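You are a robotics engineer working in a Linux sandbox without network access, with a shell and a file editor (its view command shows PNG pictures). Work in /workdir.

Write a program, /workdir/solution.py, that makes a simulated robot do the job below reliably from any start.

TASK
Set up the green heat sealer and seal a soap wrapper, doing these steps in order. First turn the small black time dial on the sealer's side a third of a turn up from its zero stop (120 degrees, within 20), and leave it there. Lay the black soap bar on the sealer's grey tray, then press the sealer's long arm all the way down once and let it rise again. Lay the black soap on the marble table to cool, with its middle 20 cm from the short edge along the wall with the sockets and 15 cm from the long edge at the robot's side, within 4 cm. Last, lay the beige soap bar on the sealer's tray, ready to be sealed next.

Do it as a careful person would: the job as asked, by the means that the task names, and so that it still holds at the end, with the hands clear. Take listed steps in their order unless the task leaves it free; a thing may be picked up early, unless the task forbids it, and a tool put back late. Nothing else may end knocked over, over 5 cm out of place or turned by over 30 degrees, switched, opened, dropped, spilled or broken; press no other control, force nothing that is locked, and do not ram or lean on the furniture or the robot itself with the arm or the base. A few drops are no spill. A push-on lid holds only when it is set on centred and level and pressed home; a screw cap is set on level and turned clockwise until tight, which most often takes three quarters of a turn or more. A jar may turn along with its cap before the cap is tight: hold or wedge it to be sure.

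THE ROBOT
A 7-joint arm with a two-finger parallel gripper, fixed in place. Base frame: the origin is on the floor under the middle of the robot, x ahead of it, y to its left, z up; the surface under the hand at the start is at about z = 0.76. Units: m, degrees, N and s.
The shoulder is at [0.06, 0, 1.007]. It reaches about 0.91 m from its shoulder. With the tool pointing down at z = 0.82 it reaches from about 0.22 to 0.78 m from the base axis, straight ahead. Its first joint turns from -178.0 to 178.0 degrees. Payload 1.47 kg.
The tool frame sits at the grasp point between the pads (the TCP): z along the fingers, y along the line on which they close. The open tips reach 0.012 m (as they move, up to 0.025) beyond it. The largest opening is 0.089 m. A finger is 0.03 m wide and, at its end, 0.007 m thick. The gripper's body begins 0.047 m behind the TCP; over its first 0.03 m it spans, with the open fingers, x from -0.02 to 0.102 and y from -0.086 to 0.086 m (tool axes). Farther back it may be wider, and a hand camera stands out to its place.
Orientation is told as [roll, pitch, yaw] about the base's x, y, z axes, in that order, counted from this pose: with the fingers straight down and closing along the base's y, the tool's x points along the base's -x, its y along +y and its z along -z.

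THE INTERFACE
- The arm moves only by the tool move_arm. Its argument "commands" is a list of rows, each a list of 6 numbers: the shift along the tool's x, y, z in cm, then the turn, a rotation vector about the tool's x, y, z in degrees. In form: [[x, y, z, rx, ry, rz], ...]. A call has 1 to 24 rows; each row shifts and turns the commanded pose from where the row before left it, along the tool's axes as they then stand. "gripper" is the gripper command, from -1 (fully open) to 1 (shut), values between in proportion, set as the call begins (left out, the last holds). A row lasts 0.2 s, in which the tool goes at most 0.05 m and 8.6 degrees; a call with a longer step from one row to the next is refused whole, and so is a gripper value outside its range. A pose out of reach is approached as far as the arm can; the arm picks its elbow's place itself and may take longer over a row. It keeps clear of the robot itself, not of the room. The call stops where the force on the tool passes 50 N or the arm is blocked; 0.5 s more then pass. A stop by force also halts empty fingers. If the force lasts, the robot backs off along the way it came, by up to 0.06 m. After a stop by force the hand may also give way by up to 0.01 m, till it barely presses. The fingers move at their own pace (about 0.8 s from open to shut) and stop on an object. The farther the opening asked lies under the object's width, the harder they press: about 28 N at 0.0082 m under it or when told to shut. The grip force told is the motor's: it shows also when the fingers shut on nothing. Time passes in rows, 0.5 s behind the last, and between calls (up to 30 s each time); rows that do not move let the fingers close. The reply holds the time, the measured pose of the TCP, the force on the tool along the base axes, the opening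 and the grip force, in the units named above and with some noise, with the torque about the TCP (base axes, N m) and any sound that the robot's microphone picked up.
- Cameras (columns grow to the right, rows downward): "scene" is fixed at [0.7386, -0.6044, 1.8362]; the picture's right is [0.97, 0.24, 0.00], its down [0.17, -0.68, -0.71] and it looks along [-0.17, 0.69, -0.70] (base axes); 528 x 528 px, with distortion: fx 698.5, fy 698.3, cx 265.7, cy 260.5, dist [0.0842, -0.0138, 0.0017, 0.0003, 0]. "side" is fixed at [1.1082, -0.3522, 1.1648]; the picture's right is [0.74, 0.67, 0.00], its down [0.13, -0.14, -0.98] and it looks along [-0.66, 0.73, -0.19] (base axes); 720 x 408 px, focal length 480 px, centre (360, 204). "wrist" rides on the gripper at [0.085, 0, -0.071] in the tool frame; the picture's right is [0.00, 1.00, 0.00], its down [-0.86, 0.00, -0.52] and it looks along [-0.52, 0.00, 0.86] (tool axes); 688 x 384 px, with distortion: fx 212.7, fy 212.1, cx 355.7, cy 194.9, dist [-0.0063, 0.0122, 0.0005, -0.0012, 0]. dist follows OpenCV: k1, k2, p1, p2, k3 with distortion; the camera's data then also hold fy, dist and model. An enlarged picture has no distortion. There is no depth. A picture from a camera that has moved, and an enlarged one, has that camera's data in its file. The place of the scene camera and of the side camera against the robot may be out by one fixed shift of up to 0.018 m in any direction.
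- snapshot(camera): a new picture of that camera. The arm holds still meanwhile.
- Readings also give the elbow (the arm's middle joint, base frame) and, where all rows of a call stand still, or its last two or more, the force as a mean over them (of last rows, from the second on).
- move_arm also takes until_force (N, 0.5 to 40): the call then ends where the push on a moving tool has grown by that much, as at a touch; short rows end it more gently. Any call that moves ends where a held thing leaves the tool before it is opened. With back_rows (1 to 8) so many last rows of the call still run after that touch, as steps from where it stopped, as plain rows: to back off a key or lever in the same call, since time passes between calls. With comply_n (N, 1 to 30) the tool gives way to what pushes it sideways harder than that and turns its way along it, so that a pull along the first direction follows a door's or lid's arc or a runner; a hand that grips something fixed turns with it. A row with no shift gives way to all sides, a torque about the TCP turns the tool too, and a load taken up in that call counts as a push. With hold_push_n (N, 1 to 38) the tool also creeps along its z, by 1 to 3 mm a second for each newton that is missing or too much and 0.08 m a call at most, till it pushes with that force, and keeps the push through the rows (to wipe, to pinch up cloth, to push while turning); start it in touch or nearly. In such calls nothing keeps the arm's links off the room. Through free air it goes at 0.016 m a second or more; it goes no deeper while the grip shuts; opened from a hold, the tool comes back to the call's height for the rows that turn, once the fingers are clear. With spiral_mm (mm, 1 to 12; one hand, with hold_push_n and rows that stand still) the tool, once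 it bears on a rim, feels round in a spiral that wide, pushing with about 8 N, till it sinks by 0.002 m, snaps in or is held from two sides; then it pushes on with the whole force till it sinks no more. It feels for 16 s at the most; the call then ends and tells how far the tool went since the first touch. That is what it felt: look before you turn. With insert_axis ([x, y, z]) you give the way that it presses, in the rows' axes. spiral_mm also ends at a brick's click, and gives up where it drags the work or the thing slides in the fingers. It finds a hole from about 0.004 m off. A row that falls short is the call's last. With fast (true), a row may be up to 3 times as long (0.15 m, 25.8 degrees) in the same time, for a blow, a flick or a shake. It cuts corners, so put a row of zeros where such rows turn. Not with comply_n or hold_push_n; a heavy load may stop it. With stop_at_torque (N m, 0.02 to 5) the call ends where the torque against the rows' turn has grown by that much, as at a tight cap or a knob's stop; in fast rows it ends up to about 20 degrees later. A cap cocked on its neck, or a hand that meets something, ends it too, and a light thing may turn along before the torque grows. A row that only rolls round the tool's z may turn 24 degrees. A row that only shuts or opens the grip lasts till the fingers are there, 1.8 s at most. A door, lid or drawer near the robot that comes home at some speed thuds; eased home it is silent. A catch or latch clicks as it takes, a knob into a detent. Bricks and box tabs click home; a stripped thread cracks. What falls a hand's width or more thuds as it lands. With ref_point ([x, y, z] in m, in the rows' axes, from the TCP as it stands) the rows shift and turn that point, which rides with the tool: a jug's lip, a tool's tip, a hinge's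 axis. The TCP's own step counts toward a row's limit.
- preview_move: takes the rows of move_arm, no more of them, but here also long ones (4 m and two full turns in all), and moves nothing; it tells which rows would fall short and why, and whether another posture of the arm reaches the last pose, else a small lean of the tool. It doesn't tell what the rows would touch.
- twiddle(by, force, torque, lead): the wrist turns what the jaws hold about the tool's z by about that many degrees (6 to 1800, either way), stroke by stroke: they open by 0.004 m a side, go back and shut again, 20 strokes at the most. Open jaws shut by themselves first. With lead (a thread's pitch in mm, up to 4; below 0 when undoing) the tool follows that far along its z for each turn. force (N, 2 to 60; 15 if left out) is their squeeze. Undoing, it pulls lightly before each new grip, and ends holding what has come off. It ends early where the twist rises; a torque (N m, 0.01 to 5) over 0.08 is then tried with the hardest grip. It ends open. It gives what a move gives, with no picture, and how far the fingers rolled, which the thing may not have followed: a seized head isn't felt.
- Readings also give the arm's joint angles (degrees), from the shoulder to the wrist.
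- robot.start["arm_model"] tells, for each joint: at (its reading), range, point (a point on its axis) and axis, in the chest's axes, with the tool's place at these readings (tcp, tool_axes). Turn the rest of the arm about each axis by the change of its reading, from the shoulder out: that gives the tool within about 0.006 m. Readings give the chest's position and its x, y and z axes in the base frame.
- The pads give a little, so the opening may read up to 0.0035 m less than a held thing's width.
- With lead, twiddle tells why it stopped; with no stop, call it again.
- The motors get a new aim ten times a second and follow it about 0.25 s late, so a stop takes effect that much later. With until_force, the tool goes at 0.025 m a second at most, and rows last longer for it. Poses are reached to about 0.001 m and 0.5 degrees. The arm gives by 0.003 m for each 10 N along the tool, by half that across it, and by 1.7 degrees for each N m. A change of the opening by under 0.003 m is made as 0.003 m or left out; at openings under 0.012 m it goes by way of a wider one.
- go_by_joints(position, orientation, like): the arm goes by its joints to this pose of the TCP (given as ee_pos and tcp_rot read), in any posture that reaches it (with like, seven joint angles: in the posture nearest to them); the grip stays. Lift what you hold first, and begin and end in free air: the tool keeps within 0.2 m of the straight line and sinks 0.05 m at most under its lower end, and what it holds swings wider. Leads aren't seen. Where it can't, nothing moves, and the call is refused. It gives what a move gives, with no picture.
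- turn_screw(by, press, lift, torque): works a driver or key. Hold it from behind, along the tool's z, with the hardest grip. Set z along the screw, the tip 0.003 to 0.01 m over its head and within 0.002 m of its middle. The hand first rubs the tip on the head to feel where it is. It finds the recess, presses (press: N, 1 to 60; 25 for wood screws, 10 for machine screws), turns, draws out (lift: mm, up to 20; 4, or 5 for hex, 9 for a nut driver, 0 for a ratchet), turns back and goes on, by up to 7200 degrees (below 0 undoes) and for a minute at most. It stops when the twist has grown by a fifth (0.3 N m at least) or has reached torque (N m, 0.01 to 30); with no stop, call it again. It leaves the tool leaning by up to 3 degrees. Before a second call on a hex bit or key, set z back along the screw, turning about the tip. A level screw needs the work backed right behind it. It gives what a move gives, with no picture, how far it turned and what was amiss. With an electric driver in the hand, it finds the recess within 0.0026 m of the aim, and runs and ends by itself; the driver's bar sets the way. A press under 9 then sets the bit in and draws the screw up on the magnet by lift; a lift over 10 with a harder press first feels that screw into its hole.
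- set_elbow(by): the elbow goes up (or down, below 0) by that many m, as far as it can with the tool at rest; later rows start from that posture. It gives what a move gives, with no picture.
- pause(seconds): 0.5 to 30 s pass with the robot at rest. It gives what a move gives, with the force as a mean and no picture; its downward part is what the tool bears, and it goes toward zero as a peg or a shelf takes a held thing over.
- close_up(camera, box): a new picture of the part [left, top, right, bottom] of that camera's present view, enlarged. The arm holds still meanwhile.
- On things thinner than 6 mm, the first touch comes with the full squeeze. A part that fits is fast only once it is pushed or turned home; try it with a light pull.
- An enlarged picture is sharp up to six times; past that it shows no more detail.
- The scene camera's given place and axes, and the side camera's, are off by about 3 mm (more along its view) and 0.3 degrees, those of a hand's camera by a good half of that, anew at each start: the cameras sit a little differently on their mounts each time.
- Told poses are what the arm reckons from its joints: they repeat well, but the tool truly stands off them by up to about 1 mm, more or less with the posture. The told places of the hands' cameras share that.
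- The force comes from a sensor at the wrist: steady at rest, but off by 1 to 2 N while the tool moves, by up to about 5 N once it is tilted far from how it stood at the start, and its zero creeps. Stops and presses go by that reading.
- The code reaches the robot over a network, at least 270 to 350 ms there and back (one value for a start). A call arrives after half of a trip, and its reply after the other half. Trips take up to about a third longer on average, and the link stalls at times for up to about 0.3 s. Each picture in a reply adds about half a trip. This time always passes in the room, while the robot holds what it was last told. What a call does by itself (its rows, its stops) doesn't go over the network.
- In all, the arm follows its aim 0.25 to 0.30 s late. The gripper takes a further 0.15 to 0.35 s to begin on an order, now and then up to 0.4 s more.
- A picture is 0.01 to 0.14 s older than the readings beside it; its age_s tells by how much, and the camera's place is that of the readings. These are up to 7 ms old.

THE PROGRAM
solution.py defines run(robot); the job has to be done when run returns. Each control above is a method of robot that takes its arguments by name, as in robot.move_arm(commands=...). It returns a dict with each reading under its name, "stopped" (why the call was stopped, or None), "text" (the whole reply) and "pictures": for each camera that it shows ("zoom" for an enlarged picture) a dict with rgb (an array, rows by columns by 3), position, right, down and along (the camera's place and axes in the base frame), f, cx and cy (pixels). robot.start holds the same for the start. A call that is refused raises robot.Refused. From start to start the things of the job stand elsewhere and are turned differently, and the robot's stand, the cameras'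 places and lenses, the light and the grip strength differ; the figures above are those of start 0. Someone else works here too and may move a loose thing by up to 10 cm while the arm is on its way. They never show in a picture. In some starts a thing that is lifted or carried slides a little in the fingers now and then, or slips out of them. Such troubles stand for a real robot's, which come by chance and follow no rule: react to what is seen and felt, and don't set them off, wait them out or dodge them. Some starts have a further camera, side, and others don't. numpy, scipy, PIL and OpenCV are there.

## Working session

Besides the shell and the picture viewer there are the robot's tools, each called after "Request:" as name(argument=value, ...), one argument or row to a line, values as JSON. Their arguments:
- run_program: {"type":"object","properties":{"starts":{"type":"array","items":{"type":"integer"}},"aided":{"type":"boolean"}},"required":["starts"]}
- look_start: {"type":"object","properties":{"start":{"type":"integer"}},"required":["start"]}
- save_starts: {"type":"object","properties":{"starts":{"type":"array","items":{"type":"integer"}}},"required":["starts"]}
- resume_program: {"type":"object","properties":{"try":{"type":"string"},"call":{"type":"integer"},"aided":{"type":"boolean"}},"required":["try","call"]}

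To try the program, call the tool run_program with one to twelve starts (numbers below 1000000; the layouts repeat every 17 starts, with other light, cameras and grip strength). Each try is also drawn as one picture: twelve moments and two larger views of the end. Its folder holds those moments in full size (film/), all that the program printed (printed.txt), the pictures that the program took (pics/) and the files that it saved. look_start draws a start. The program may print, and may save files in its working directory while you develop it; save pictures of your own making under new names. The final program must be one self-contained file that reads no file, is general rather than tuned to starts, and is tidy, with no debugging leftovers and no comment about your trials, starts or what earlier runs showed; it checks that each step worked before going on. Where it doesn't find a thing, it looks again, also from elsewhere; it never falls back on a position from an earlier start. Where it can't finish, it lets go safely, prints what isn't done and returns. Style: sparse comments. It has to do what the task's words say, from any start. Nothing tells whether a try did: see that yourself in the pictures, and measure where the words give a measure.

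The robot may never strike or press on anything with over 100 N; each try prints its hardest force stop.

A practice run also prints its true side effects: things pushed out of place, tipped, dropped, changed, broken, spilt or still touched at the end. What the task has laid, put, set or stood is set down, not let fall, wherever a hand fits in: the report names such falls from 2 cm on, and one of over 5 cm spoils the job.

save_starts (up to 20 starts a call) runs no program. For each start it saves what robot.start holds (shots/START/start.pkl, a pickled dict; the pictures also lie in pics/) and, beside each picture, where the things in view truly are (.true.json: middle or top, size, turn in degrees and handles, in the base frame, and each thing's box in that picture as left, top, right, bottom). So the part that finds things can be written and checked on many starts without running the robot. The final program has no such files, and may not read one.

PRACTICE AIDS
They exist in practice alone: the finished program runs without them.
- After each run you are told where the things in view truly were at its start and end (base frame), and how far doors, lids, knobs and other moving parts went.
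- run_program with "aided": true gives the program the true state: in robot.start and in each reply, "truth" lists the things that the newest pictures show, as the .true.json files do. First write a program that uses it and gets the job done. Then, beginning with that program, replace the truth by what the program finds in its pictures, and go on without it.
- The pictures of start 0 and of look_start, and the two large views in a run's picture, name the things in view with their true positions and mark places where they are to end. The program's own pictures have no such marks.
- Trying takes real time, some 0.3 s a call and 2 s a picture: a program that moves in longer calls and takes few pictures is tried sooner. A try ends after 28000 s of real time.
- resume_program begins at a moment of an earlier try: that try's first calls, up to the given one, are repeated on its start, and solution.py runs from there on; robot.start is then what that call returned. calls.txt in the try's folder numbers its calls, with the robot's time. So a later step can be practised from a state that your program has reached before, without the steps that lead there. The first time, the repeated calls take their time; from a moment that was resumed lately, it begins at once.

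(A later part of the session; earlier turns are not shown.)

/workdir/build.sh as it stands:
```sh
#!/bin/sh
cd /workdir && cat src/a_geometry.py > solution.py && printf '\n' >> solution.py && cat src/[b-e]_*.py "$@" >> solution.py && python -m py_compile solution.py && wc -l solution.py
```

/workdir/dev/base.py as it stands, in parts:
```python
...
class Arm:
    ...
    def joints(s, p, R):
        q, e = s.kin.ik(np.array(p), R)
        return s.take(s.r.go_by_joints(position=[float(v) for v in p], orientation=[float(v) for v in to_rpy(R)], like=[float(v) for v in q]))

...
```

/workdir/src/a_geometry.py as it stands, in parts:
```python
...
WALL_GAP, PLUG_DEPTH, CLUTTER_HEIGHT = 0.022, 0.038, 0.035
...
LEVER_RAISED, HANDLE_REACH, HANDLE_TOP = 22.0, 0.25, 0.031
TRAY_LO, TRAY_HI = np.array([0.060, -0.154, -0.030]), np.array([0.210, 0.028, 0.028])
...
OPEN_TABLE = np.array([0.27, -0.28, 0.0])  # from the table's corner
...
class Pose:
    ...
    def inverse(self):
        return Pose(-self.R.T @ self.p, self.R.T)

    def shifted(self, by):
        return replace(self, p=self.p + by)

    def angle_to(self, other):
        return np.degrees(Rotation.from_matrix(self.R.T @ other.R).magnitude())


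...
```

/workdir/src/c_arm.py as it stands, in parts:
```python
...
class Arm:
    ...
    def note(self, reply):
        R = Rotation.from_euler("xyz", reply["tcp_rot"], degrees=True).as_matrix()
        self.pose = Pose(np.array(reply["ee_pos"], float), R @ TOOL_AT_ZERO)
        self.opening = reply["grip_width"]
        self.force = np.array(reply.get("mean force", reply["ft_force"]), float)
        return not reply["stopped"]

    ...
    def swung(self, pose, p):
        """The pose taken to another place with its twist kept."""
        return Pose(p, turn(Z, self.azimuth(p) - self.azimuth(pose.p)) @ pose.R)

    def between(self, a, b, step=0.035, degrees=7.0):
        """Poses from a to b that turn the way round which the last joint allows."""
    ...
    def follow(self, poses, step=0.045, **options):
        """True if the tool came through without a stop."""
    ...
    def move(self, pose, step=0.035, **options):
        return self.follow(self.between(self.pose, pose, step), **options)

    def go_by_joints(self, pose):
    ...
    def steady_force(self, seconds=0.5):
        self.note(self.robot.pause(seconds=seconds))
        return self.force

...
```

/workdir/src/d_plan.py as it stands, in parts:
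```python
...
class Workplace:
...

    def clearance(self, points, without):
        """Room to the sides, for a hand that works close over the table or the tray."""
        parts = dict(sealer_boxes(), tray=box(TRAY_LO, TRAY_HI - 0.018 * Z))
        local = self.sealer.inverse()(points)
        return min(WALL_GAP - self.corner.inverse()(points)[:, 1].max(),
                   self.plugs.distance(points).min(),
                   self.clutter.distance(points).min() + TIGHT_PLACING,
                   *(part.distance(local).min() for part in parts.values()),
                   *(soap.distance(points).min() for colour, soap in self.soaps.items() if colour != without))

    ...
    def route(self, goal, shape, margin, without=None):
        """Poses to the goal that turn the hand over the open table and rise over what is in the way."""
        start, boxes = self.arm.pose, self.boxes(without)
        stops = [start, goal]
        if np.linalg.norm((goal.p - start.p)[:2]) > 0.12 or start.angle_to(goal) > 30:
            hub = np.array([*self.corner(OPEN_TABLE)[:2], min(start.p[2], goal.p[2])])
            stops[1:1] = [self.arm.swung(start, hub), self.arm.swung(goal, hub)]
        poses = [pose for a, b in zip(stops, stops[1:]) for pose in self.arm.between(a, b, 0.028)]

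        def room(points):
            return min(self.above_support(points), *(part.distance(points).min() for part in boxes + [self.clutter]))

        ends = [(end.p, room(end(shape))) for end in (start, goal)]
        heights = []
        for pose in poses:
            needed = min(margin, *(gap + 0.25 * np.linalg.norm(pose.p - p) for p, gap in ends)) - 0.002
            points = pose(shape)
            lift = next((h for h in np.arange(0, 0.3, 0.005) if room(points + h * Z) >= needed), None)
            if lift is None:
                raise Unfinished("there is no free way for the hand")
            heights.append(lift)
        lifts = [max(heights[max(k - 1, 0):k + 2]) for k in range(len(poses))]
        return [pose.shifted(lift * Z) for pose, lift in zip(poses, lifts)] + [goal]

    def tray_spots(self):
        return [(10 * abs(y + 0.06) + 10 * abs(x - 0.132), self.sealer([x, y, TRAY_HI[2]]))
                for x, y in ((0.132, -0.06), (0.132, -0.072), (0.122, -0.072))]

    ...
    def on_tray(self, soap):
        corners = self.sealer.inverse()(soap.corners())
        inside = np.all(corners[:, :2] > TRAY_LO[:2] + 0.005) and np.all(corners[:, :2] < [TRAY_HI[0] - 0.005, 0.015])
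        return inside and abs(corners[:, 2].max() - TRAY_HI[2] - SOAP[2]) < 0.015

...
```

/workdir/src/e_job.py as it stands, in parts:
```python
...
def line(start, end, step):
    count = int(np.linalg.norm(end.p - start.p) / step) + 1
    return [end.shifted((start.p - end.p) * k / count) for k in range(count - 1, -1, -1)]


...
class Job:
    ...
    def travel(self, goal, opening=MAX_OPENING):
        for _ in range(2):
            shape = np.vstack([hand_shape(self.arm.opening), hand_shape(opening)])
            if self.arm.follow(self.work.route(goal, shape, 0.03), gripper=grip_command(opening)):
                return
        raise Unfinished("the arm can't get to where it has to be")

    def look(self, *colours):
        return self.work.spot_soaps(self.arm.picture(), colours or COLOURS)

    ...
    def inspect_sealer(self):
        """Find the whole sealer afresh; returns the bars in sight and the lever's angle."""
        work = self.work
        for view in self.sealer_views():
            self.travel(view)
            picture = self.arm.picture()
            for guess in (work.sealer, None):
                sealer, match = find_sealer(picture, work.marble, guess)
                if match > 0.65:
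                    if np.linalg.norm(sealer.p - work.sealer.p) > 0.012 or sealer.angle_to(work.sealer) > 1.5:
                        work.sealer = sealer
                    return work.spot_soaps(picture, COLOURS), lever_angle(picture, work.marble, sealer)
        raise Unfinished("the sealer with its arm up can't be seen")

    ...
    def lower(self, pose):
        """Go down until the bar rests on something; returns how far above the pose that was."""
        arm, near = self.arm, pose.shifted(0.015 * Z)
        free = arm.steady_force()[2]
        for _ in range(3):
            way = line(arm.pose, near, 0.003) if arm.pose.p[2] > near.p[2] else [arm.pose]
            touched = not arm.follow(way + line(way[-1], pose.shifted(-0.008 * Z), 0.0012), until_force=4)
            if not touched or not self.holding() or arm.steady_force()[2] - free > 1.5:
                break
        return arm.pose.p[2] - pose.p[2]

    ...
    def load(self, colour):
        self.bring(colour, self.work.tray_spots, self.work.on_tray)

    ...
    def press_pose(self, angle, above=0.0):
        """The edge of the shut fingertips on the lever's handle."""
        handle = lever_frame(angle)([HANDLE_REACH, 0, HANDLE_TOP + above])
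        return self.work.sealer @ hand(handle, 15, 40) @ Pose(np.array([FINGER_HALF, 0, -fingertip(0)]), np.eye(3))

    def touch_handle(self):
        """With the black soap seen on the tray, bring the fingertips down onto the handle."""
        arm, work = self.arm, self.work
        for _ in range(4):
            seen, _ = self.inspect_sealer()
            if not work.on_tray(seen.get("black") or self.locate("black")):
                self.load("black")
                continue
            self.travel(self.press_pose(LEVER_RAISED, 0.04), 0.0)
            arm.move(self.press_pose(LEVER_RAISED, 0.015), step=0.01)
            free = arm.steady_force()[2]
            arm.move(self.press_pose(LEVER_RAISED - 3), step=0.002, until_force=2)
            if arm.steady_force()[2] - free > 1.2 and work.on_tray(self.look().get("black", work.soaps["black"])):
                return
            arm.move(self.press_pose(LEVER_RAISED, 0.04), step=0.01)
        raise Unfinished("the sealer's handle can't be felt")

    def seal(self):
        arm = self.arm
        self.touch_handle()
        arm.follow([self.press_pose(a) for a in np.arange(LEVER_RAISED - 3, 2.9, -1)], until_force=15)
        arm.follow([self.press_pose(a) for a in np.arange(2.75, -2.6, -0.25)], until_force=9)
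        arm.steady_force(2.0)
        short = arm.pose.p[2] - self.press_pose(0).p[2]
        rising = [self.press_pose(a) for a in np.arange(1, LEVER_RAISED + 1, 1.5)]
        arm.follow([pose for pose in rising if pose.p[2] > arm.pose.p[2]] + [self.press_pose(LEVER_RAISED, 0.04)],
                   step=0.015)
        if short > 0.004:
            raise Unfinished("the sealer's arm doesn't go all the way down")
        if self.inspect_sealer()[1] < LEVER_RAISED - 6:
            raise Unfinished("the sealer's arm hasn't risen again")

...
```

Request:
resume_program(
  try="006_start0",
  call=62,
  aided=true,
)

```text
start 0: the program ran to its end; ended at 159 s after 24 calls; force stops 0; side effects: sealer arm is still touched; picture: runs/007_start0/film.png
truly, at the start (base frame, m): sealer time dial middle [0.62, 0.292, 0.79], turned to 0.0 degrees (shut 0.0, open 240.0); soap bar middle [0.475, 0.087, 0.772], turned 175.0 degrees; sealer tray top [0.755, 0.271, 0.818], turned 0.0 degrees; sealer arm middle [0.743, 0.34, 0.912], turned to 22.0 degrees (shut 22.0, open 0.0); marble table top [0.8, -0.515, 0.76], turned -90.0 degrees; soap bar middle [0.466, 0.238, 0.772], turned 113.0 degrees; heat sealer plug middle [0.515, 0.458, 0.93], turned 0.0 degrees
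truly, at the end (base frame, m): sealer time dial middle [0.62, 0.292, 0.79], turned to 122.7 degrees (shut 0.0, open 240.0); soap bar middle [0.749, 0.237, 0.83], turned -150.0 degrees; sealer tray top [0.755, 0.271, 0.818], turned 0.0 degrees; sealer arm middle [0.757, 0.34, 0.848], turned to -0.0 degrees (shut 22.0, open 0.0); soap bar middle [0.466, 0.238, 0.772], turned 113.0 degrees; heat sealer middle [0.725, 0.262, 0.81], turned 0.0 degrees; label printer plug middle [0.99, 0.458, 0.93], turned 0.0 degrees; label printer cord middle [1.015, 0.427, 0.8]; zip pouch middle [0.715, 0.075, 0.776], turned -86.0 degrees; parcel scale middle [0.95, 0.06, 0.769], turned -90.0 degrees; printer lid middle [1.16, 0.327, 0.865], turned to -0.0 degrees (shut 0.0, open 100.0); heat sealer cord middle [0.523, 0.422, 0.804]; heat sealer plug middle [0.515, 0.458, 0.93], turned 0.0 degrees; label printer middle [1.16, 0.267, 0.81], turned 0.0 degrees; parcel scale tare button middle [0.864, 0.005, 0.779], slid to -0.0 (shut 0.0, open 0.002)
truly, parts that move: sealer time dial turns from 0 (shut) to 240 (open) degrees: 0 at the start, 0 to 122.7 on the way, 122.7 at the end; sealer arm turns from 22 (shut) to 0 (open) degrees: 22 at the start, 0 to 22 on the way, -0 at the end; parcel scale tare button slides from 0 (shut) to 2 (open) mm: -0 at the start, -0 to -0 on the way, -0 at the end; printer lid turns from 0 (shut) to 100 (open) degrees: -0 at the start, -0 to -0 on the way, -0 at the end
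expected [0.8026 0.3373 0.9943] [0.8324 0.337  0.9029]
move_arm 19 132.9 [0.8299, 0.3373, 0.9209] [-1.1, -0.4, 5.4]  None [3.8]
pause 0 134.3 [0.8299, 0.3373, 0.9209] [-1.09, -0.44, 5.15]  None [3.8]
snapshot 0 None None None  None [3.8]
move_arm 22 139.9 [0.8323, 0.3377, 0.9095] [-0.7, -0.6, 5.6] thud stopped in row 21: the force on the tool changed by as much as was asked; the commanded pose now lies on the row's line, as far along as the tool got [1.2]
pause 0 141.2 [0.8322, 0.3377, 0.9099] [0.53, -0.43, 5.7]  None [1.3]
snapshot 0 None None None  None [1.3]
move_arm 1 142.8 [0.8323, 0.3376, 0.9087] [1.6, -0.2, 6.0]  None [1.0]
pause 0 144.1 [0.8323, 0.3376, 0.9085] [1.47, -0.35, 5.99]  None [1.0]
snapshot 0 None None None  None [1.0]
move_arm 1 145.7 [0.832, 0.3375, 0.907] [2.7, -0.3, 6.0]  None [0.7]
pause 0 147.0 [0.832, 0.3375, 0.9071] [2.64, -0.33, 6.13]  None [0.7]
snapshot 0 None None None  None [0.7]
move_arm 1 148.7 [0.8323, 0.3376, 0.9044] [2.9, 0.2, 6.3]  None [0.0]
pause 0 150.0 [0.8321, 0.3376, 0.9046] [2.88, 0.12, 6.11]  None [0.1]
snapshot 0 None None None  None [0.1]
move_arm 1 151.6 [0.8322, 0.3376, 0.9043] [0.5, -0.7, 7.8]  None [-0.0]
pause 0 152.9 [0.8322, 0.3376, 0.9043] [0.47, -0.78, 7.79]  None [-0.0]
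snapshot 0 None None None  None [-0.0]
move_arm 1 154.4 [0.8321, 0.3375, 0.9043] [1.8, -0.6, 9.2]  None [-0.0]
pause 0 155.7 [0.8321, 0.3375, 0.9043] [1.79, -0.74, 9.12]  None [-0.0]
snapshot 0 None None None  None [-0.0]
move_arm 1 157.3 [0.8321, 0.3376, 0.9042] [-1.9, -2.1, 11.5]  None [-0.0]
pause 0 158.6 [0.8321, 0.3376, 0.9042] [-1.79, -2.01, 11.54]  None [-0.0]
snapshot 0 None None None  None [-0.0]
```

```bash
cd /workdir; grep -n -i -E "thud|click|heard" runs/00[1-5]*/printed.txt | cut -c1-260 | head -20; grep -n -i -E "thud|click" runs/00[1-7]*/calls.txt | cut -c1-200 | head; ls runs/007_start0
```

```text
runs/004_start0/printed.txt:118:press 0.5 114.6 [0.8309, 0.3387, 0.907] [0.4, 39.8, -164.6] F [1.6, -1.3, 6.0] M [-0.02, 0.01, 0.01] w 0.0 22.3 q [25.2, 60.5, -1.3, 51.3, -11.0, 29.4, 17.4] None ['heard'] [('sealer time dial', 122.2), ('sealer arm', 0.6)]
calls.txt
film
film.png
pics
printed.txt
solution.py
```

```bash
cd /workdir; python - <<'E'
import re
def sub(path, old, new):
    s=open(path).read()
    assert s.count(old)==1, (path, old[:50], s.count(old))
    open(path,'w').write(s.replace(old,new))
sub('src/e_job.py', '''            self.travel(self.press_pose(LEVER_RAISED, 0.04), 0.0)
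            arm.move(self.press_pose(LEVER_RAISED, 0.015), step=0.01)
            free = arm.steady_force()[2]
            arm.move(self.press_pose(LEVER_RAISED - 3), step=0.002, until_force=2)
            if arm.steady_force()[2] - free > 1.2 and work.on_tray(self.look().get("black", work.soaps["black"])):
                return
''', '''            self.travel(self.press_pose(LEVER_RAISED, 0.04), 0.0)
            arm.move(self.press_pose(LEVER_RAISED, 0.015), step=0.01)
            touched = not arm.move(self.press_pose(LEVER_RAISED - 3), step=0.002, until_force=2)
            off = arm.pose.p[2] - self.press_pose(LEVER_RAISED).p[2]
            if touched and abs(off) < 0.008 and work.on_tray(self.look().get("black", work.soaps["black"])):
                return
''')
sub('src/e_job.py', '''        arm.follow([self.press_pose(a) for a in np.arange(LEVER_RAISED - 3, 2.9, -1)], until_force=15)
        arm.follow([self.press_pose(a) for a in np.arange(2.75, -2.6, -0.25)], until_force=9)
        arm.steady_force(2.0)
        short = arm.pose.p[2] - self.press_pose(0).p[2]
        rising''', '''        arm.follow([self.press_pose(a) for a in np.arange(LEVER_RAISED - 1, 1.9, -1)], until_force=15)
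        spring = arm.steady_force()[2]
        for _ in range(4):
            arm.follow(line(arm.pose, arm.pose @ Pose(arm.pose.R.T @ (-0.01 * Z), np.eye(3)), 0.0005))
            home = arm.steady_force(1.0)[2] - spring > 3.5
            if home:
                break
        short = arm.pose.p[2] - self.press_pose(0).p[2]
        rising''')
sub('src/e_job.py', 'arm.pose @ Pose(arm.pose.R.T @ (-0.01 * Z), np.eye(3)), 0.0005)', 'arm.pose.shifted(-0.008 * Z), 0.0005)')
sub('src/e_job.py', 'if short > 0.004:', 'if not home or short > 0.006:')
sub('src/e_job.py', 'arm.steady_force()[2] - free > 1.5:', 'arm.steady_force()[2] - free > 0.7:')
sub('src/c_arm.py', '''        self.opening = reply["grip_width"]
''', '''        self.opening, self.joints = reply["grip_width"], reply["joint angles"]
''')
sub('src/e_job.py', '''    def look(self, *colours):''', '''    def go_to_view(self, view):
        """High over the table there is room to undo the twist that gathers in the upper arm."""
        self.travel(view)
        if abs(self.arm.joints[2]) > 45:
            self.arm.go_by_joints(view)

    def look(self, *colours):''')
sub('src/e_job.py', '''            self.travel(view)
            picture = self.arm.picture()''', '''            self.go_to_view(view)
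            picture = self.arm.picture()''')
sub('src/e_job.py', '''            self.travel(view)
            if colour in self.look():''', '''            self.go_to_view(view)
            if colour in self.look():''')
sub('src/d_plan.py', '''        """Poses to the goal that turn the hand over the open table and rise over what is in the way."""
        start, boxes = self.arm.pose, self.boxes(without)
        stops = [start, goal]
        if np.linalg.norm((goal.p - start.p)[:2]) > 0.12 or start.angle_to(goal) > 30:
            hub = np.array([*self.corner(OPEN_TABLE)[:2], min(start.p[2], goal.p[2])])
            stops[1:1] = [self.arm.swung(start, hub), self.arm.swung(goal, hub)]
        poses = [pose for a, b in zip(stops, stops[1:]) for pose in self.arm.between(a, b, 0.028)]
''', '''        """Poses to the goal that rise over what is in the way and keep from sweeping along the wall."""
        start, boxes = self.arm.pose, self.boxes(without)
        poses = self.arm.between(start, goal, 0.028)
        far = np.linalg.norm((goal.p - start.p)[:2]) > 0.12 or start.angle_to(goal) > 30
        if far and min(self.wall_room(pose(shape)) for pose in poses) < PLUG_DEPTH + margin:
            hub = np.array([*self.corner(OPEN_TABLE)[:2], min(start.p[2], goal.p[2])])
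            stops = [start, self.arm.swung(start, hub), self.arm.swung(goal, hub), goal]
            poses = [pose for a, b in zip(stops, stops[1:]) for pose in self.arm.between(a, b, 0.028)]
''')
sub('src/d_plan.py', '''    def clearance(self, points, without):''', '''    def wall_room(self, points):
        return WALL_GAP - self.corner.inverse()(points)[:, 1].max()

    def clearance(self, points, without):''')
sub('src/d_plan.py', 'return min(WALL_GAP - self.corner.inverse()(points)[:, 1].max(),', 'return min(self.wall_room(points),')
E
./build.sh dev/hooks.py
```

```text
1231 solution.py
```

Request:
run_program(
  starts=[0,1],
  aided=true,
)

```text
start 0: the program ran to its end; ended at 237 s after 116 calls; force stops 0; side effects: none; picture: runs/008_start0/film.png
truly, at the start (base frame, m): sealer time dial middle [0.62, 0.292, 0.79], turned to 0.0 degrees (shut 0.0, open 240.0); soap bar middle [0.475, 0.087, 0.772], turned 175.0 degrees; sealer tray top [0.755, 0.271, 0.818], turned 0.0 degrees; sealer arm middle [0.743, 0.34, 0.912], turned to 22.0 degrees (shut 22.0, open 0.0); marble table top [0.8, -0.515, 0.76], turned -90.0 degrees; soap bar middle [0.466, 0.238, 0.772], turned 113.0 degrees; heat sealer plug middle [0.515, 0.458, 0.93], turned 0.0 degrees
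truly, at the end (base frame, m): sealer time dial middle [0.62, 0.292, 0.79], turned to 121.6 degrees (shut 0.0, open 240.0); soap bar middle [0.368, 0.251, 0.772], turned -166.0 degrees; sealer tray top [0.755, 0.271, 0.818], turned 0.0 degrees; sealer arm middle [0.743, 0.34, 0.912], turned to 22.0 degrees (shut 22.0, open 0.0); marble table top [0.8, -0.515, 0.76], turned -90.0 degrees; soap bar middle [0.752, 0.239, 0.83], turned 30.0 degrees; heat sealer plug middle [0.515, 0.458, 0.93], turned 0.0 degrees; zip pouch middle [0.715, 0.075, 0.776], turned -86.0 degrees; heat sealer middle [0.725, 0.262, 0.81], turned 0.0 degrees; heat sealer cord middle [0.523, 0.422, 0.804]
truly, parts that move: sealer time dial turns from 0 (shut) to 240 (open) degrees: 0 at the start, 0 to 121.6 on the way, 121.6 at the end; sealer arm turns from 22 (shut) to 0 (open) degrees: 22 at the start, -0 to 22 on the way, 22 at the end; parcel scale tare button slides from 0 (shut) to 2 (open) mm: -0 at the start, -0 to -0 on the way, -0 at the end; printer lid turns from 0 (shut) to 100 (open) degrees: -0 at the start, -0 to -0 on the way, -0 at the end; printer power key slides from 0 (shut) to 2 (open) mm: -0 at the start, -0 to -0 on the way, -0 at the end
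Done: the dial is set, the black soap is sealed and cooling, the beige soap is on the tray.

start 1: the program ran to its end; ended at 234 s after 120 calls; force stops 0; side effects: none; picture: runs/008_start1/film.png
truly, at the start (base frame, m): sealer time dial middle [0.62, 0.293, 0.79], turned to 0.0 degrees (shut 0.0, open 240.0); soap bar middle [0.554, 0.074, 0.772], turned -6.0 degrees; sealer tray top [0.755, 0.271, 0.818], turned 0.0 degrees; sealer arm middle [0.743, 0.34, 0.912], turned to 22.0 degrees (shut 22.0, open 0.0); marble table top [0.8, -0.515, 0.76], turned -90.0 degrees; soap bar middle [0.495, 0.24, 0.772], turned -35.0 degrees; heat sealer plug middle [0.515, 0.458, 0.93], turned 0.0 degrees
truly, at the end (base frame, m): sealer time dial middle [0.62, 0.293, 0.79], turned to 118.2 degrees (shut 0.0, open 240.0); soap bar middle [0.368, 0.254, 0.772], turned 46.0 degrees; sealer tray top [0.755, 0.271, 0.818], turned 0.0 degrees; sealer arm middle [0.743, 0.34, 0.912], turned to 22.0 degrees (shut 22.0, open 0.0); marble table top [0.8, -0.515, 0.76], turned -90.0 degrees; soap bar middle [0.753, 0.226, 0.83], turned 30.0 degrees; heat sealer plug middle [0.515, 0.458, 0.93], turned 0.0 degrees; zip pouch middle [0.715, 0.075, 0.776], turned -86.0 degrees; heat sealer middle [0.725, 0.263, 0.81], turned 0.0 degrees; heat sealer cord middle [0.523, 0.422, 0.804]
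truly, parts that move: sealer time dial turns from 0 (shut) to 240 (open) degrees: 0 at the start, 0 to 118.2 on the way, 118.2 at the end; sealer arm turns from 22 (shut) to 0 (open) degrees: 22 at the start, -0 to 22 on the way, 22 at the end; parcel scale tare button slides from 0 (shut) to 2 (open) mm: -0 at the start, -0 to -0 on the way, -0 at the end; printer power key slides from 0 (shut) to 2 (open) mm: -0 at the start, -0 to -0 on the way, -0 at the end; printer lid turns from 0 (shut) to 100 (open) degrees: -0 at the start, -0 to -0 on the way, -0 at the end
Done: the dial is set, the black soap is sealed and cooling, the beige soap is on the tray.
```

```bash
cd /workdir; awk '/^> seal/,/^> cool/' runs/008_start0/dev.log | grep -v -E "find_s|snapshot" | cut -c1-200; grep -c go_by runs/008_start*/dev.log; grep -h -E "thud|click" runs/008_start*/dev.log | cut -c1-200
```

```text
> seal 
  > touch_handle 
    > inspect_sealer 
      > go_to_view <[0.6006 0.1705 1.1488] h-0.2 t32.0 l-0.0>
        > travel <[0.6006 0.1705 1.1488] h-0.2 t32.0 l-0.0>
          #59 move_ 11 {'gripper': -1.0} t 109.8 [0.6005, 0.1704, 1.1492] F [0.2, -0.3, 0.0] w 0.0888 q [7, -5, 13, 104, -12, 51, 26]  
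      < lever_angle  22
    < inspect_sealer  ({black:<[0.7528 0.2291 0.8288] h28.4 t-0.0 l0.0>, beige:<[0.4706 0.2412 0.7708] h113.6 t-0.0 l0.0>}, 22)
    > travel <[0.7875 0.3387 1.0315] h14.8 t40.0 l0.0> 0.0000
      #61 move_ 22 {'gripper': 1.0} t 116.1 [0.7879, 0.3383, 1.0301] F [0.2, 0.1, -0.2] w 0.0 q [17, 44, 16, 61, -29, 39, 26]  
    #62 move_ 3  t 117.8 [0.7967, 0.3389, 1.0087] F [0.1, 0.0, -0.2] w 0.0 q [17, 47, 16, 60, -29, 37, 26]  
    #63 move_ 15 {'until_force': 2} t 120.6 [0.8029, 0.3389, 0.9966] F [-0.4, -0.1, 0.8] w 0.0 q [17, 49, 15, 58, -29, 37, 27]  stopped in row 10: the force on the tool changed by as much as was asked
  #65 move_ 20 {'until_force': 15} t 126.4 [0.8311, 0.3395, 0.9184] F [0.2, -0.9, 5.5] w 0.0 q [18, 61, 14, 50, -29, 32, 25]  
  #66 pause 0  t 127.7 [0.8311, 0.3395, 0.9185] F [0.07, -0.95, 5.4] w 0.0 q [18, 61, 14, 50, -29, 32, 25]  
  #67 move_ 17  t 132.0 [0.8324, 0.3392, 0.9101] F [0.8, -0.3, 5.8] w 0.0 q [18, 62, 13, 50, -29, 31, 26]  
  #68 pause 0  t 133.8 [0.8324, 0.3392, 0.9101] F [0.59, -0.31, 5.69] w 0.0 q [18, 62, 13, 50, -29, 31, 26]  
  #69 move_ 17  t 138.0 [0.833, 0.3392, 0.9043] F [1.8, 0.1, 6.3] w 0.0 q [18, 62, 13, 50, -29, 30, 26]  
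  #70 pause 0  t 139.9 [0.833, 0.3392, 0.9043] F [1.85, 0.12, 6.38] w 0.0 q [18, 62, 13, 50, -29, 30, 26]  
  #71 move_ 17  t 144.1 [0.8332, 0.3393, 0.9042] F [-5.3, -3.0, 14.4] w 0.0 q [18, 62, 13, 50, -29, 30, 26]  
  #72 pause 0  t 145.9 [0.8332, 0.3393, 0.9042] F [-5.33, -3.06, 14.37] w 0.0 q [18, 62, 13, 50, -29, 30, 26]  
  #73 move_ 18  t 150.6 [0.7879, 0.3402, 1.0143] F [0.2, -0.3, 0.5] w 0.0 q [18, 45, 14, 62, -28, 38, 26]  
  > inspect_sealer 
    > go_to_view <[0.6006 0.1705 1.1488] h-0.2 t32.0 l-0.0>
      > travel <[0.6006 0.1705 1.1488] h-0.2 t32.0 l-0.0>
        #74 move_ 12 {'gripper': -1.0} t 153.8 [0.5996, 0.1703, 1.1489] F [0.1, -0.3, 0.2] w 0.0888 q [7, -5, 13, 105, -12, 51, 26]  
    < lever_angle  22
  < inspect_sealer  ({black:<[0.7533 0.2287 0.8288] h27.7 t-0.0 l0.0>, beige:<[0.4701 0.2407 0.7708] h114.1 t-0.0 l0.0>}, 22)
> cool 
runs/008_start0/dev.log:2
runs/008_start1/dev.log:2
  #69 move_ 17  t 135.0 [0.833, 0.338, 0.9049] F [0.8, -2.2, 6.7] w 0.0 q [20, 61, 10, 51, -26, 29, 24] thud 
```

View /workdir/runs/008_start1/film.png

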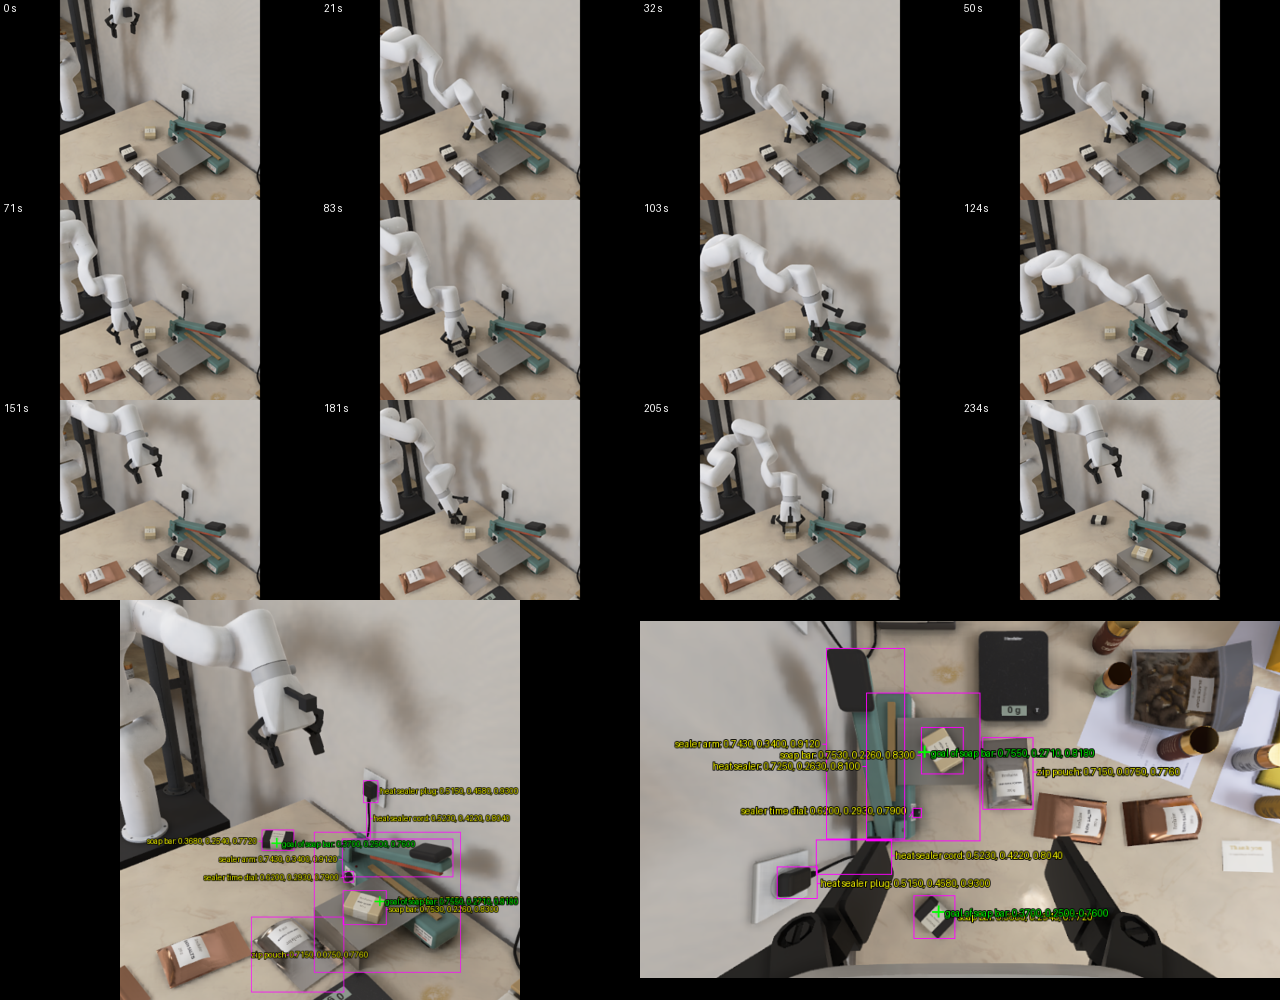

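```bash
cd /workdir; python - <<'E'
import json,glob
for f in sorted(glob.glob('shots/0/pics/*.true.json'))[:1]:
    d=json.load(open(f))
    for t in (d if isinstance(d,list) else d.get('things',d)):
        if 'tray' in str(t) or 'heat sealer' == t.get('name'): print(t)
E
cat dev/t10.py | head -60; ls dev
```

```text
{'name': 'sealer tray', 'top': [0.755, 0.271, 0.818], 'size': [0.124, 0.18], 'yaw': 0.0}
import sys,time,pickle,glob,json
sys.path.insert(0,'/workdir/dev')
from util import shots
exec(''.join(open(f).read() for f in sorted(glob.glob('/workdir/src/[a-d]_*.py'))))
np.set_printoptions(precision=3,suppress=True,linewidth=200)
class Fake: start=pickle.load(open('/workdir/shots/0/start.pkl','rb'))
def world(i):
    c=shots(f'/workdir/runs/005_start{i}')[0]; P=Picture(c,Pose(c['p'],c['R']),c['w']); m=marble_colour(P,[0.42,0.03,0.76])
    s,_=find_sealer(P,m); arm=Arm(Fake); arm.pose=Pose(c['p'],c['R'])
    return Workplace(arm,P,m,s,find_corner(P,s))
def desc(w,p):
    h,t,l=Rotation.from_matrix(p.R@FLIP).as_euler('ZYX',degrees=True); return 'h%d tw%d t%d'%(h,w.arm.twist(p),-round(t))
def do(w,col,spots,tag):
    t0=time.time(); g=w.plan_grasp(col,spots); t1=time.time()-t0
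    if g is None: print('  ',tag,col,'NO PLAN %.1fs'%t1); return False
    held=g.inverse()@w.soaps[col]; c,pl=w.plan_placing(col,g,held,spots)
    w.arm.pose=Pose(g.p+CARRY_HEIGHT*Z,g.R); shape=np.vstack([hand_shape(g.width),held.samples()]); t0=time.time()
    r=w.route(pl.shifted(CARRY_HEIGHT*Z),shape,0.018,col); t2=time.time()-t0
    wall=min(WALL_GAP-w.corner.inverse()(p(shape))[:,1].max() for p in r)
    print('  ',tag,col,desc(w,g),'w%.3f o%.3f'%(g.width,g.opening),'held',held.p,'cr %.2f'%w.grasp_crowding(col,g),'->',desc(w,pl),(pl@held).p-w.sealer.p,'c %.2f'%c,'n',len(r),'maxz %.3f'%max((p@held).p[2]-0.772 for p in r),'wall %.3f'%wall,'unreach',sum(not w.arm.reaches(p) for p in r),'%.1fs %.1fs'%(t1,t2))
    w.soaps[col]=pl@held; return True
if __name__=='__main__':
  for i in range(1,13):
    w=world(i); print(i)
    for col,sp,tag in (('black',w.tray_spots(),'tray'),('black',w.cooling_spots(),'cool'),('beige',w.tray_spots(),'tray')):
        if not do(w,col,sp,tag):
            do(w,col,w.spare_spots(),'spare'); do(w,col,sp,tag)
base.py
e1.py
e2.py
e3.py
exp_press.py
hooks.py
m1.png
m2.png
m3.png
mont.py
t1.py
t10.py
t11.py
t2.py
t3.py
t4.py
t5.py
t6.py
t7.py
t8.py
t9.py
util.py
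vis.py
```

```bash
cd /workdir; python - <<'E'
def sub(path, old, new):
    s=open(path).read()
    assert s.count(old)==1, (path, old[:50], s.count(old))
    open(path,'w').write(s.replace(old,new))
sub('src/d_plan.py', '''        return [(10 * abs(y + 0.06) + 10 * abs(x - 0.132), self.sealer([x, y, TRAY_HI[2]]))
                for x, y in ((0.132, -0.06), (0.132, -0.072), (0.122, -0.072))]''',
'''        return [(20 * abs(y + 0.048) + 10 * abs(x - 0.132), self.sealer([x, y, TRAY_HI[2]]))
                for x, y in ((0.132, -0.048), (0.132, -0.06), (0.132, -0.072), (0.122, -0.072))]''')
E
cd dev; python t10.py 2>&1 | cut -c1-210
```

```text
1
   tray black h-6 tw-15 t26 w0.055 o0.071 held [-0.003  0.     0.019] cr 0.12 -> h29 tw10 t26 [ 0.132 -0.061  0.04 ] c 0.53 n 11 maxz 0.093 wall 0.179 unreach 0 1.0s 0.0s
   cool black h30 tw10 t35 w0.055 o0.071 held [-0.005  0.     0.019] cr 0.14 -> h45 tw5 t35 [-0.256 -0.05  -0.018] c 0.00 n 15 maxz 0.089 wall 0.174 unreach 0 0.1s 0.0s
   tray beige h-34 tw-63 t26 w0.055 o0.077 held [-0.003  0.     0.019] cr 0.00 -> h30 tw10 t26 [ 0.132 -0.061  0.04 ] c 0.56 n 11 maxz 0.093 wall 0.104 unreach 0 1.0s 0.0s
2
   tray black h-158 tw-150 t18 w0.055 o0.077 held [0.01  0.    0.021] cr 0.32 -> h30 tw11 t18 [ 0.131 -0.062  0.04 ] c 0.61 n 28 maxz 0.093 wall 0.184 unreach 0 1.9s 0.0s
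   cool black h30 tw11 t35 w0.055 o0.071 held [-0.005  0.     0.019] cr 0.12 -> h45 tw5 t35 [-0.254 -0.049 -0.018] c 0.00 n 15 maxz 0.089 wall 0.174 unreach 0 0.1s 0.0s
   tray beige h43 tw-2 t26 w0.055 o0.077 held [-0.003 -0.     0.019] cr 0.00 -> h29 tw11 t26 [ 0.131 -0.062  0.04 ] c 0.51 n 22 maxz 0.093 wall 0.060 unreach 0 0.6s 0.0s
3
   tray black h102 tw121 t26 w0.055 o0.077 held [-0.003 -0.     0.019] cr 0.00 -> h29 tw11 t26 [ 0.131 -0.062  0.04 ] c 0.58 n 19 maxz 0.093 wall 0.177 unreach 0 2.0s 0.0s
   cool black h30 tw11 t35 w0.055 o0.071 held [-0.005  0.     0.019] cr 0.11 -> h45 tw6 t35 [-0.252 -0.052 -0.018] c 0.00 n 15 maxz 0.089 wall 0.174 unreach 0 0.1s 0.0s
   tray beige h23 tw-16 t26 w0.080 o0.089 held [-0.003  0.     0.012] cr 0.00 -> h29 tw12 t26 [ 0.131 -0.074  0.04 ] c 0.68 n 23 maxz 0.093 wall 0.067 unreach 0 1.0s 0.0s
4
   tray black h109 tw90 t26 w0.055 o0.077 held [-0.003  0.     0.019] cr 0.61 -> h29 tw10 t26 [ 0.131 -0.061  0.04 ] c 0.56 n 14 maxz 0.093 wall 0.179 unreach 0 2.6s 0.0s
   cool black h30 tw11 t35 w0.055 o0.071 held [-0.005  0.     0.019] cr 0.13 -> h45 tw5 t35 [-0.255 -0.05  -0.018] c 0.00 n 15 maxz 0.089 wall 0.174 unreach 0 0.1s 0.0s
   tray beige h94 tw72 t26 w0.055 o0.077 held [-0.003  0.     0.019] cr 0.00 -> h29 tw10 t26 [ 0.131 -0.061  0.04 ] c 0.54 n 17 maxz 0.093 wall 0.179 unreach 0 2.1s 0.0s
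5
   tray black h0 tw16 t18 w0.055 o0.077 held [-0.002 -0.     0.018] cr 0.00 -> h30 tw11 t18 [ 0.133 -0.071  0.04 ] c 0.66 n 19 maxz 0.093 wall 0.188 unreach 0 0.7s 0.0s
   cool black h29 tw11 t26 w0.055 o0.077 held [-0.003 -0.     0.019] cr 0.00 -> h45 tw5 t26 [-0.259 -0.051 -0.018] c 0.00 n 16 maxz 0.089 wall 0.162 unreach 0 0.0s 0.0s
   tray beige h2 tw0 t26 w0.055 o0.077 held [-0.003  0.     0.019] cr 0.00 -> h29 tw10 t26 [ 0.133 -0.059  0.04 ] c 0.55 n 14 maxz 0.093 wall 0.179 unreach 0 1.1s 0.0s
6
   tray black h92 tw60 t26 w0.055 o0.077 held [-0.003  0.     0.019] cr 0.00 -> h29 tw11 t26 [ 0.131 -0.062  0.04 ] c 0.54 n 14 maxz 0.093 wall 0.181 unreach 0 2.1s 0.0s
   cool black h30 tw11 t35 w0.055 o0.071 held [-0.005  0.     0.019] cr 0.12 -> h45 tw5 t35 [-0.255 -0.05  -0.018] c 0.00 n 15 maxz 0.089 wall 0.174 unreach 0 0.1s 0.0s
   tray beige h-85 tw-84 t26 w0.055 o0.077 held [-0.003  0.     0.019] cr 0.00 -> h30 tw11 t26 [ 0.131 -0.062  0.04 ] c 0.57 n 18 maxz 0.093 wall 0.181 unreach 0 1.9s 0.0s
7
   tray black h-42 tw-56 t26 w0.055 o0.077 held [-0.003  0.     0.019] cr 0.00 -> h30 tw15 t26 [ 0.131 -0.061  0.04 ] c 0.55 n 16 maxz 0.093 wall 0.175 unreach 0 1.4s 0.0s
   cool black h30 tw16 t35 w0.055 o0.071 held [-0.005  0.     0.019] cr 0.13 -> h45 tw16 t35 [-0.246 -0.05  -0.018] c 0.00 n 15 maxz 0.089 wall 0.174 unreach 0 0.1s 0.0s
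   tray beige h51 tw31 t26 w0.055 o0.077 held [-0.003 -0.     0.019] cr 0.01 -> h29 tw15 t26 [ 0.131 -0.061  0.04 ] c 0.51 n 11 maxz 0.093 wall 0.175 unreach 0 0.6s 0.0s
8
   tray black h-21 tw-40 t26 w0.055 o0.077 held [-0.003  0.     0.019] cr 0.00 -> h30 tw15 t26 [ 0.132 -0.06   0.04 ] c 0.57 n 16 maxz 0.093 wall 0.171 unreach 0 1.2s 0.0s
   cool black h30 tw15 t35 w0.055 o0.071 held [-0.005  0.     0.019] cr 0.16 -> h45 tw16 t35 [-0.249 -0.052 -0.018] c 0.00 n 15 maxz 0.089 wall 0.174 unreach 0 0.1s 0.0s
   tray beige h-82 tw-70 t26 w0.055 o0.077 held [-0.003  0.     0.019] cr 0.00 -> h30 tw15 t26 [ 0.132 -0.06   0.04 ] c 0.59 n 18 maxz 0.093 wall 0.171 unreach 0 1.3s 0.0s
9
   tray black h-22 tw-28 t26 w0.055 o0.077 held [-0.003  0.     0.019] cr 0.00 -> h30 tw10 t26 [ 0.132 -0.061  0.04 ] c 0.54 n 14 maxz 0.093 wall 0.179 unreach 0 1.9s 0.0s
   cool black h30 tw10 t35 w0.055 o0.071 held [-0.005  0.     0.019] cr 0.14 -> h44 tw5 t35 [-0.255 -0.053 -0.018] c 0.00 n 15 maxz 0.089 wall 0.174 unreach 0 0.1s 0.0s
   tray beige h-117 tw-144 t26 w0.055 o0.077 held [-0.003 -0.     0.019] cr 0.00 -> h30 tw10 t26 [ 0.132 -0.061  0.04 ] c 0.61 n 23 maxz 0.093 wall 0.121 unreach 0 1.7s 0.0s
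10
   tray black h63 tw85 t26 w0.055 o0.077 held [-0.003  0.     0.019] cr 0.00 -> h29 tw18 t26 [ 0.133 -0.058  0.04 ] c 0.60 n 17 maxz 0.093 wall 0.178 unreach 0 3.2s 0.0s
   cool black h30 tw18 t35 w0.055 o0.071 held [-0.005  0.     0.019] cr 0.19 -> h75 tw49 t35 [-0.258 -0.05  -0.018] c 0.02 n 15 maxz 0.118 wall 0.169 unreach 0 0.1s 0.0s
   tray beige h122 tw121 t26 w0.055 o0.077 held [-0.003  0.     0.019] cr 0.00 -> h29 tw18 t26 [ 0.133 -0.058  0.04 ] c 0.62 n 18 maxz 0.093 wall 0.178 unreach 0 1.8s 0.0s
11
   tray black h1 tw0 t26 w0.055 o0.077 held [-0.003 -0.     0.019] cr 0.00 -> h29 tw15 t26 [ 0.134 -0.056  0.04 ] c 0.59 n 13 maxz 0.093 wall 0.169 unreach 0 0.7s 0.0s
   cool black h30 tw15 t35 w0.055 o0.071 held [-0.005  0.     0.019] cr 0.23 -> h44 tw16 t35 [-0.249 -0.052 -0.018] c 0.00 n 15 maxz 0.118 wall 0.172 unreach 0 0.1s 0.0s
   tray beige h71 tw50 t26 w0.055 o0.077 held [-0.003  0.     0.019] cr 0.00 -> h29 tw15 t26 [ 0.134 -0.056  0.04 ] c 0.61 n 11 maxz 0.123 wall 0.155 unreach 0 0.8s 0.0s
12
   tray black h9 tw-3 t-12 w0.055 o0.077 held [0.001 0.    0.017] cr 0.00 -> h-120 tw-133 t-12 [ 0.131 -0.073  0.04 ] c 0.75 n 20 maxz 0.093 wall 0.193 unreach 0 0.9s 0.0s
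   cool black h59 tw46 t26 w0.055 o0.077 held [-0.003 -0.     0.019] cr 0.00 -> h74 tw42 t26 [-0.255 -0.05  -0.018] c 0.00 n 15 maxz 0.089 wall 0.152 unreach 0 0.0s 0.0s
   tray beige h1 tw-4 t26 w0.055 o0.077 held [-0.003 -0.     0.019] cr 0.00 -> h29 tw15 t26 [ 0.131 -0.061  0.04 ] c 0.51 n 13 maxz 0.093 wall 0.179 unreach 0 1.3s 0.0s
```

```bash
cd /workdir; python - <<'E'
def sub(path, old, new):
    s=open(path).read()
    assert s.count(old)==1, (path, old[:50], s.count(old))
    open(path,'w').write(s.replace(old,new))
sub('src/d_plan.py', '20 * abs(y + 0.048)', '20 * abs(y + 0.06)')
sub('src/d_plan.py', '((0.132, -0.048), (0.132, -0.06),', '((0.132, -0.06),')
E
./build.sh dev/hooks.py
cat > dev/brief.py <<'E'
"""Short account of runs: steps, stops, lost holds."""
import sys,glob,re
for d in sorted(glob.glob('/workdir/runs/%s_start*'%sys.argv[1]),key=lambda s:int(s.split('start')[-1])):
    try: L=open(d+'/dev.log').read().split('\n')
    except Exception: continue
    out=[]
    for l in L:
        s=l.strip()
        if s.startswith('< read_dial') : v=s.split()[-1]; out.append('d%d'%float(v))
        elif s.startswith('> turn_dial'): out.append('T')
        elif s.startswith('> pick'): out.append('pick-'+s.split()[2][:2])
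        elif s.startswith('< pick'): out.append('ok')
        elif s.startswith('< lay'): out.append('laid' if s.endswith('True') else 'LOST')
        elif s.startswith('< lower'): out.append('low%.0f'%(1000*float(s.split()[-1])))
        elif s.startswith('> put_aside'): out.append('ASIDE-'+s.split()[2][:2])
        elif s.startswith('> locate'): out.append('loc-'+s.split()[2][:2])
        elif s.startswith('> touch_handle'): out.append('seal')
        elif s.startswith('> inspect_sealer'): out.append('i')
        elif ' go_by' in s: out.append('J')
        elif s.startswith('Traceback'): out.append('TRACEBACK')
        if s.startswith('#') and ('stopped' in s or 'short' in s) and 'as much as was asked' not in s: out.append('[%s %s]'%(s.split()[0],s.split(']')[-1].strip()[:70]))
        elif s.startswith('#') and 'thud' in s: out.append('thud'+s.split()[0])
    print(d.split('/')[-1],' '.join(out))
E
python dev/brief.py 008
```

```text
1231 solution.py
008_start0 J i d0 d0 T d122 pick-bl pick-bl ok low2 laid seal i i pick-bl ok low-2 laid pick-be ok low-0 laid loc-bl J i
008_start1 J i d0 d0 T d118 pick-bl pick-bl ok low1 laid seal i thud#69 i pick-bl ok low0 laid pick-be ok low0 laid loc-bl i J
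```

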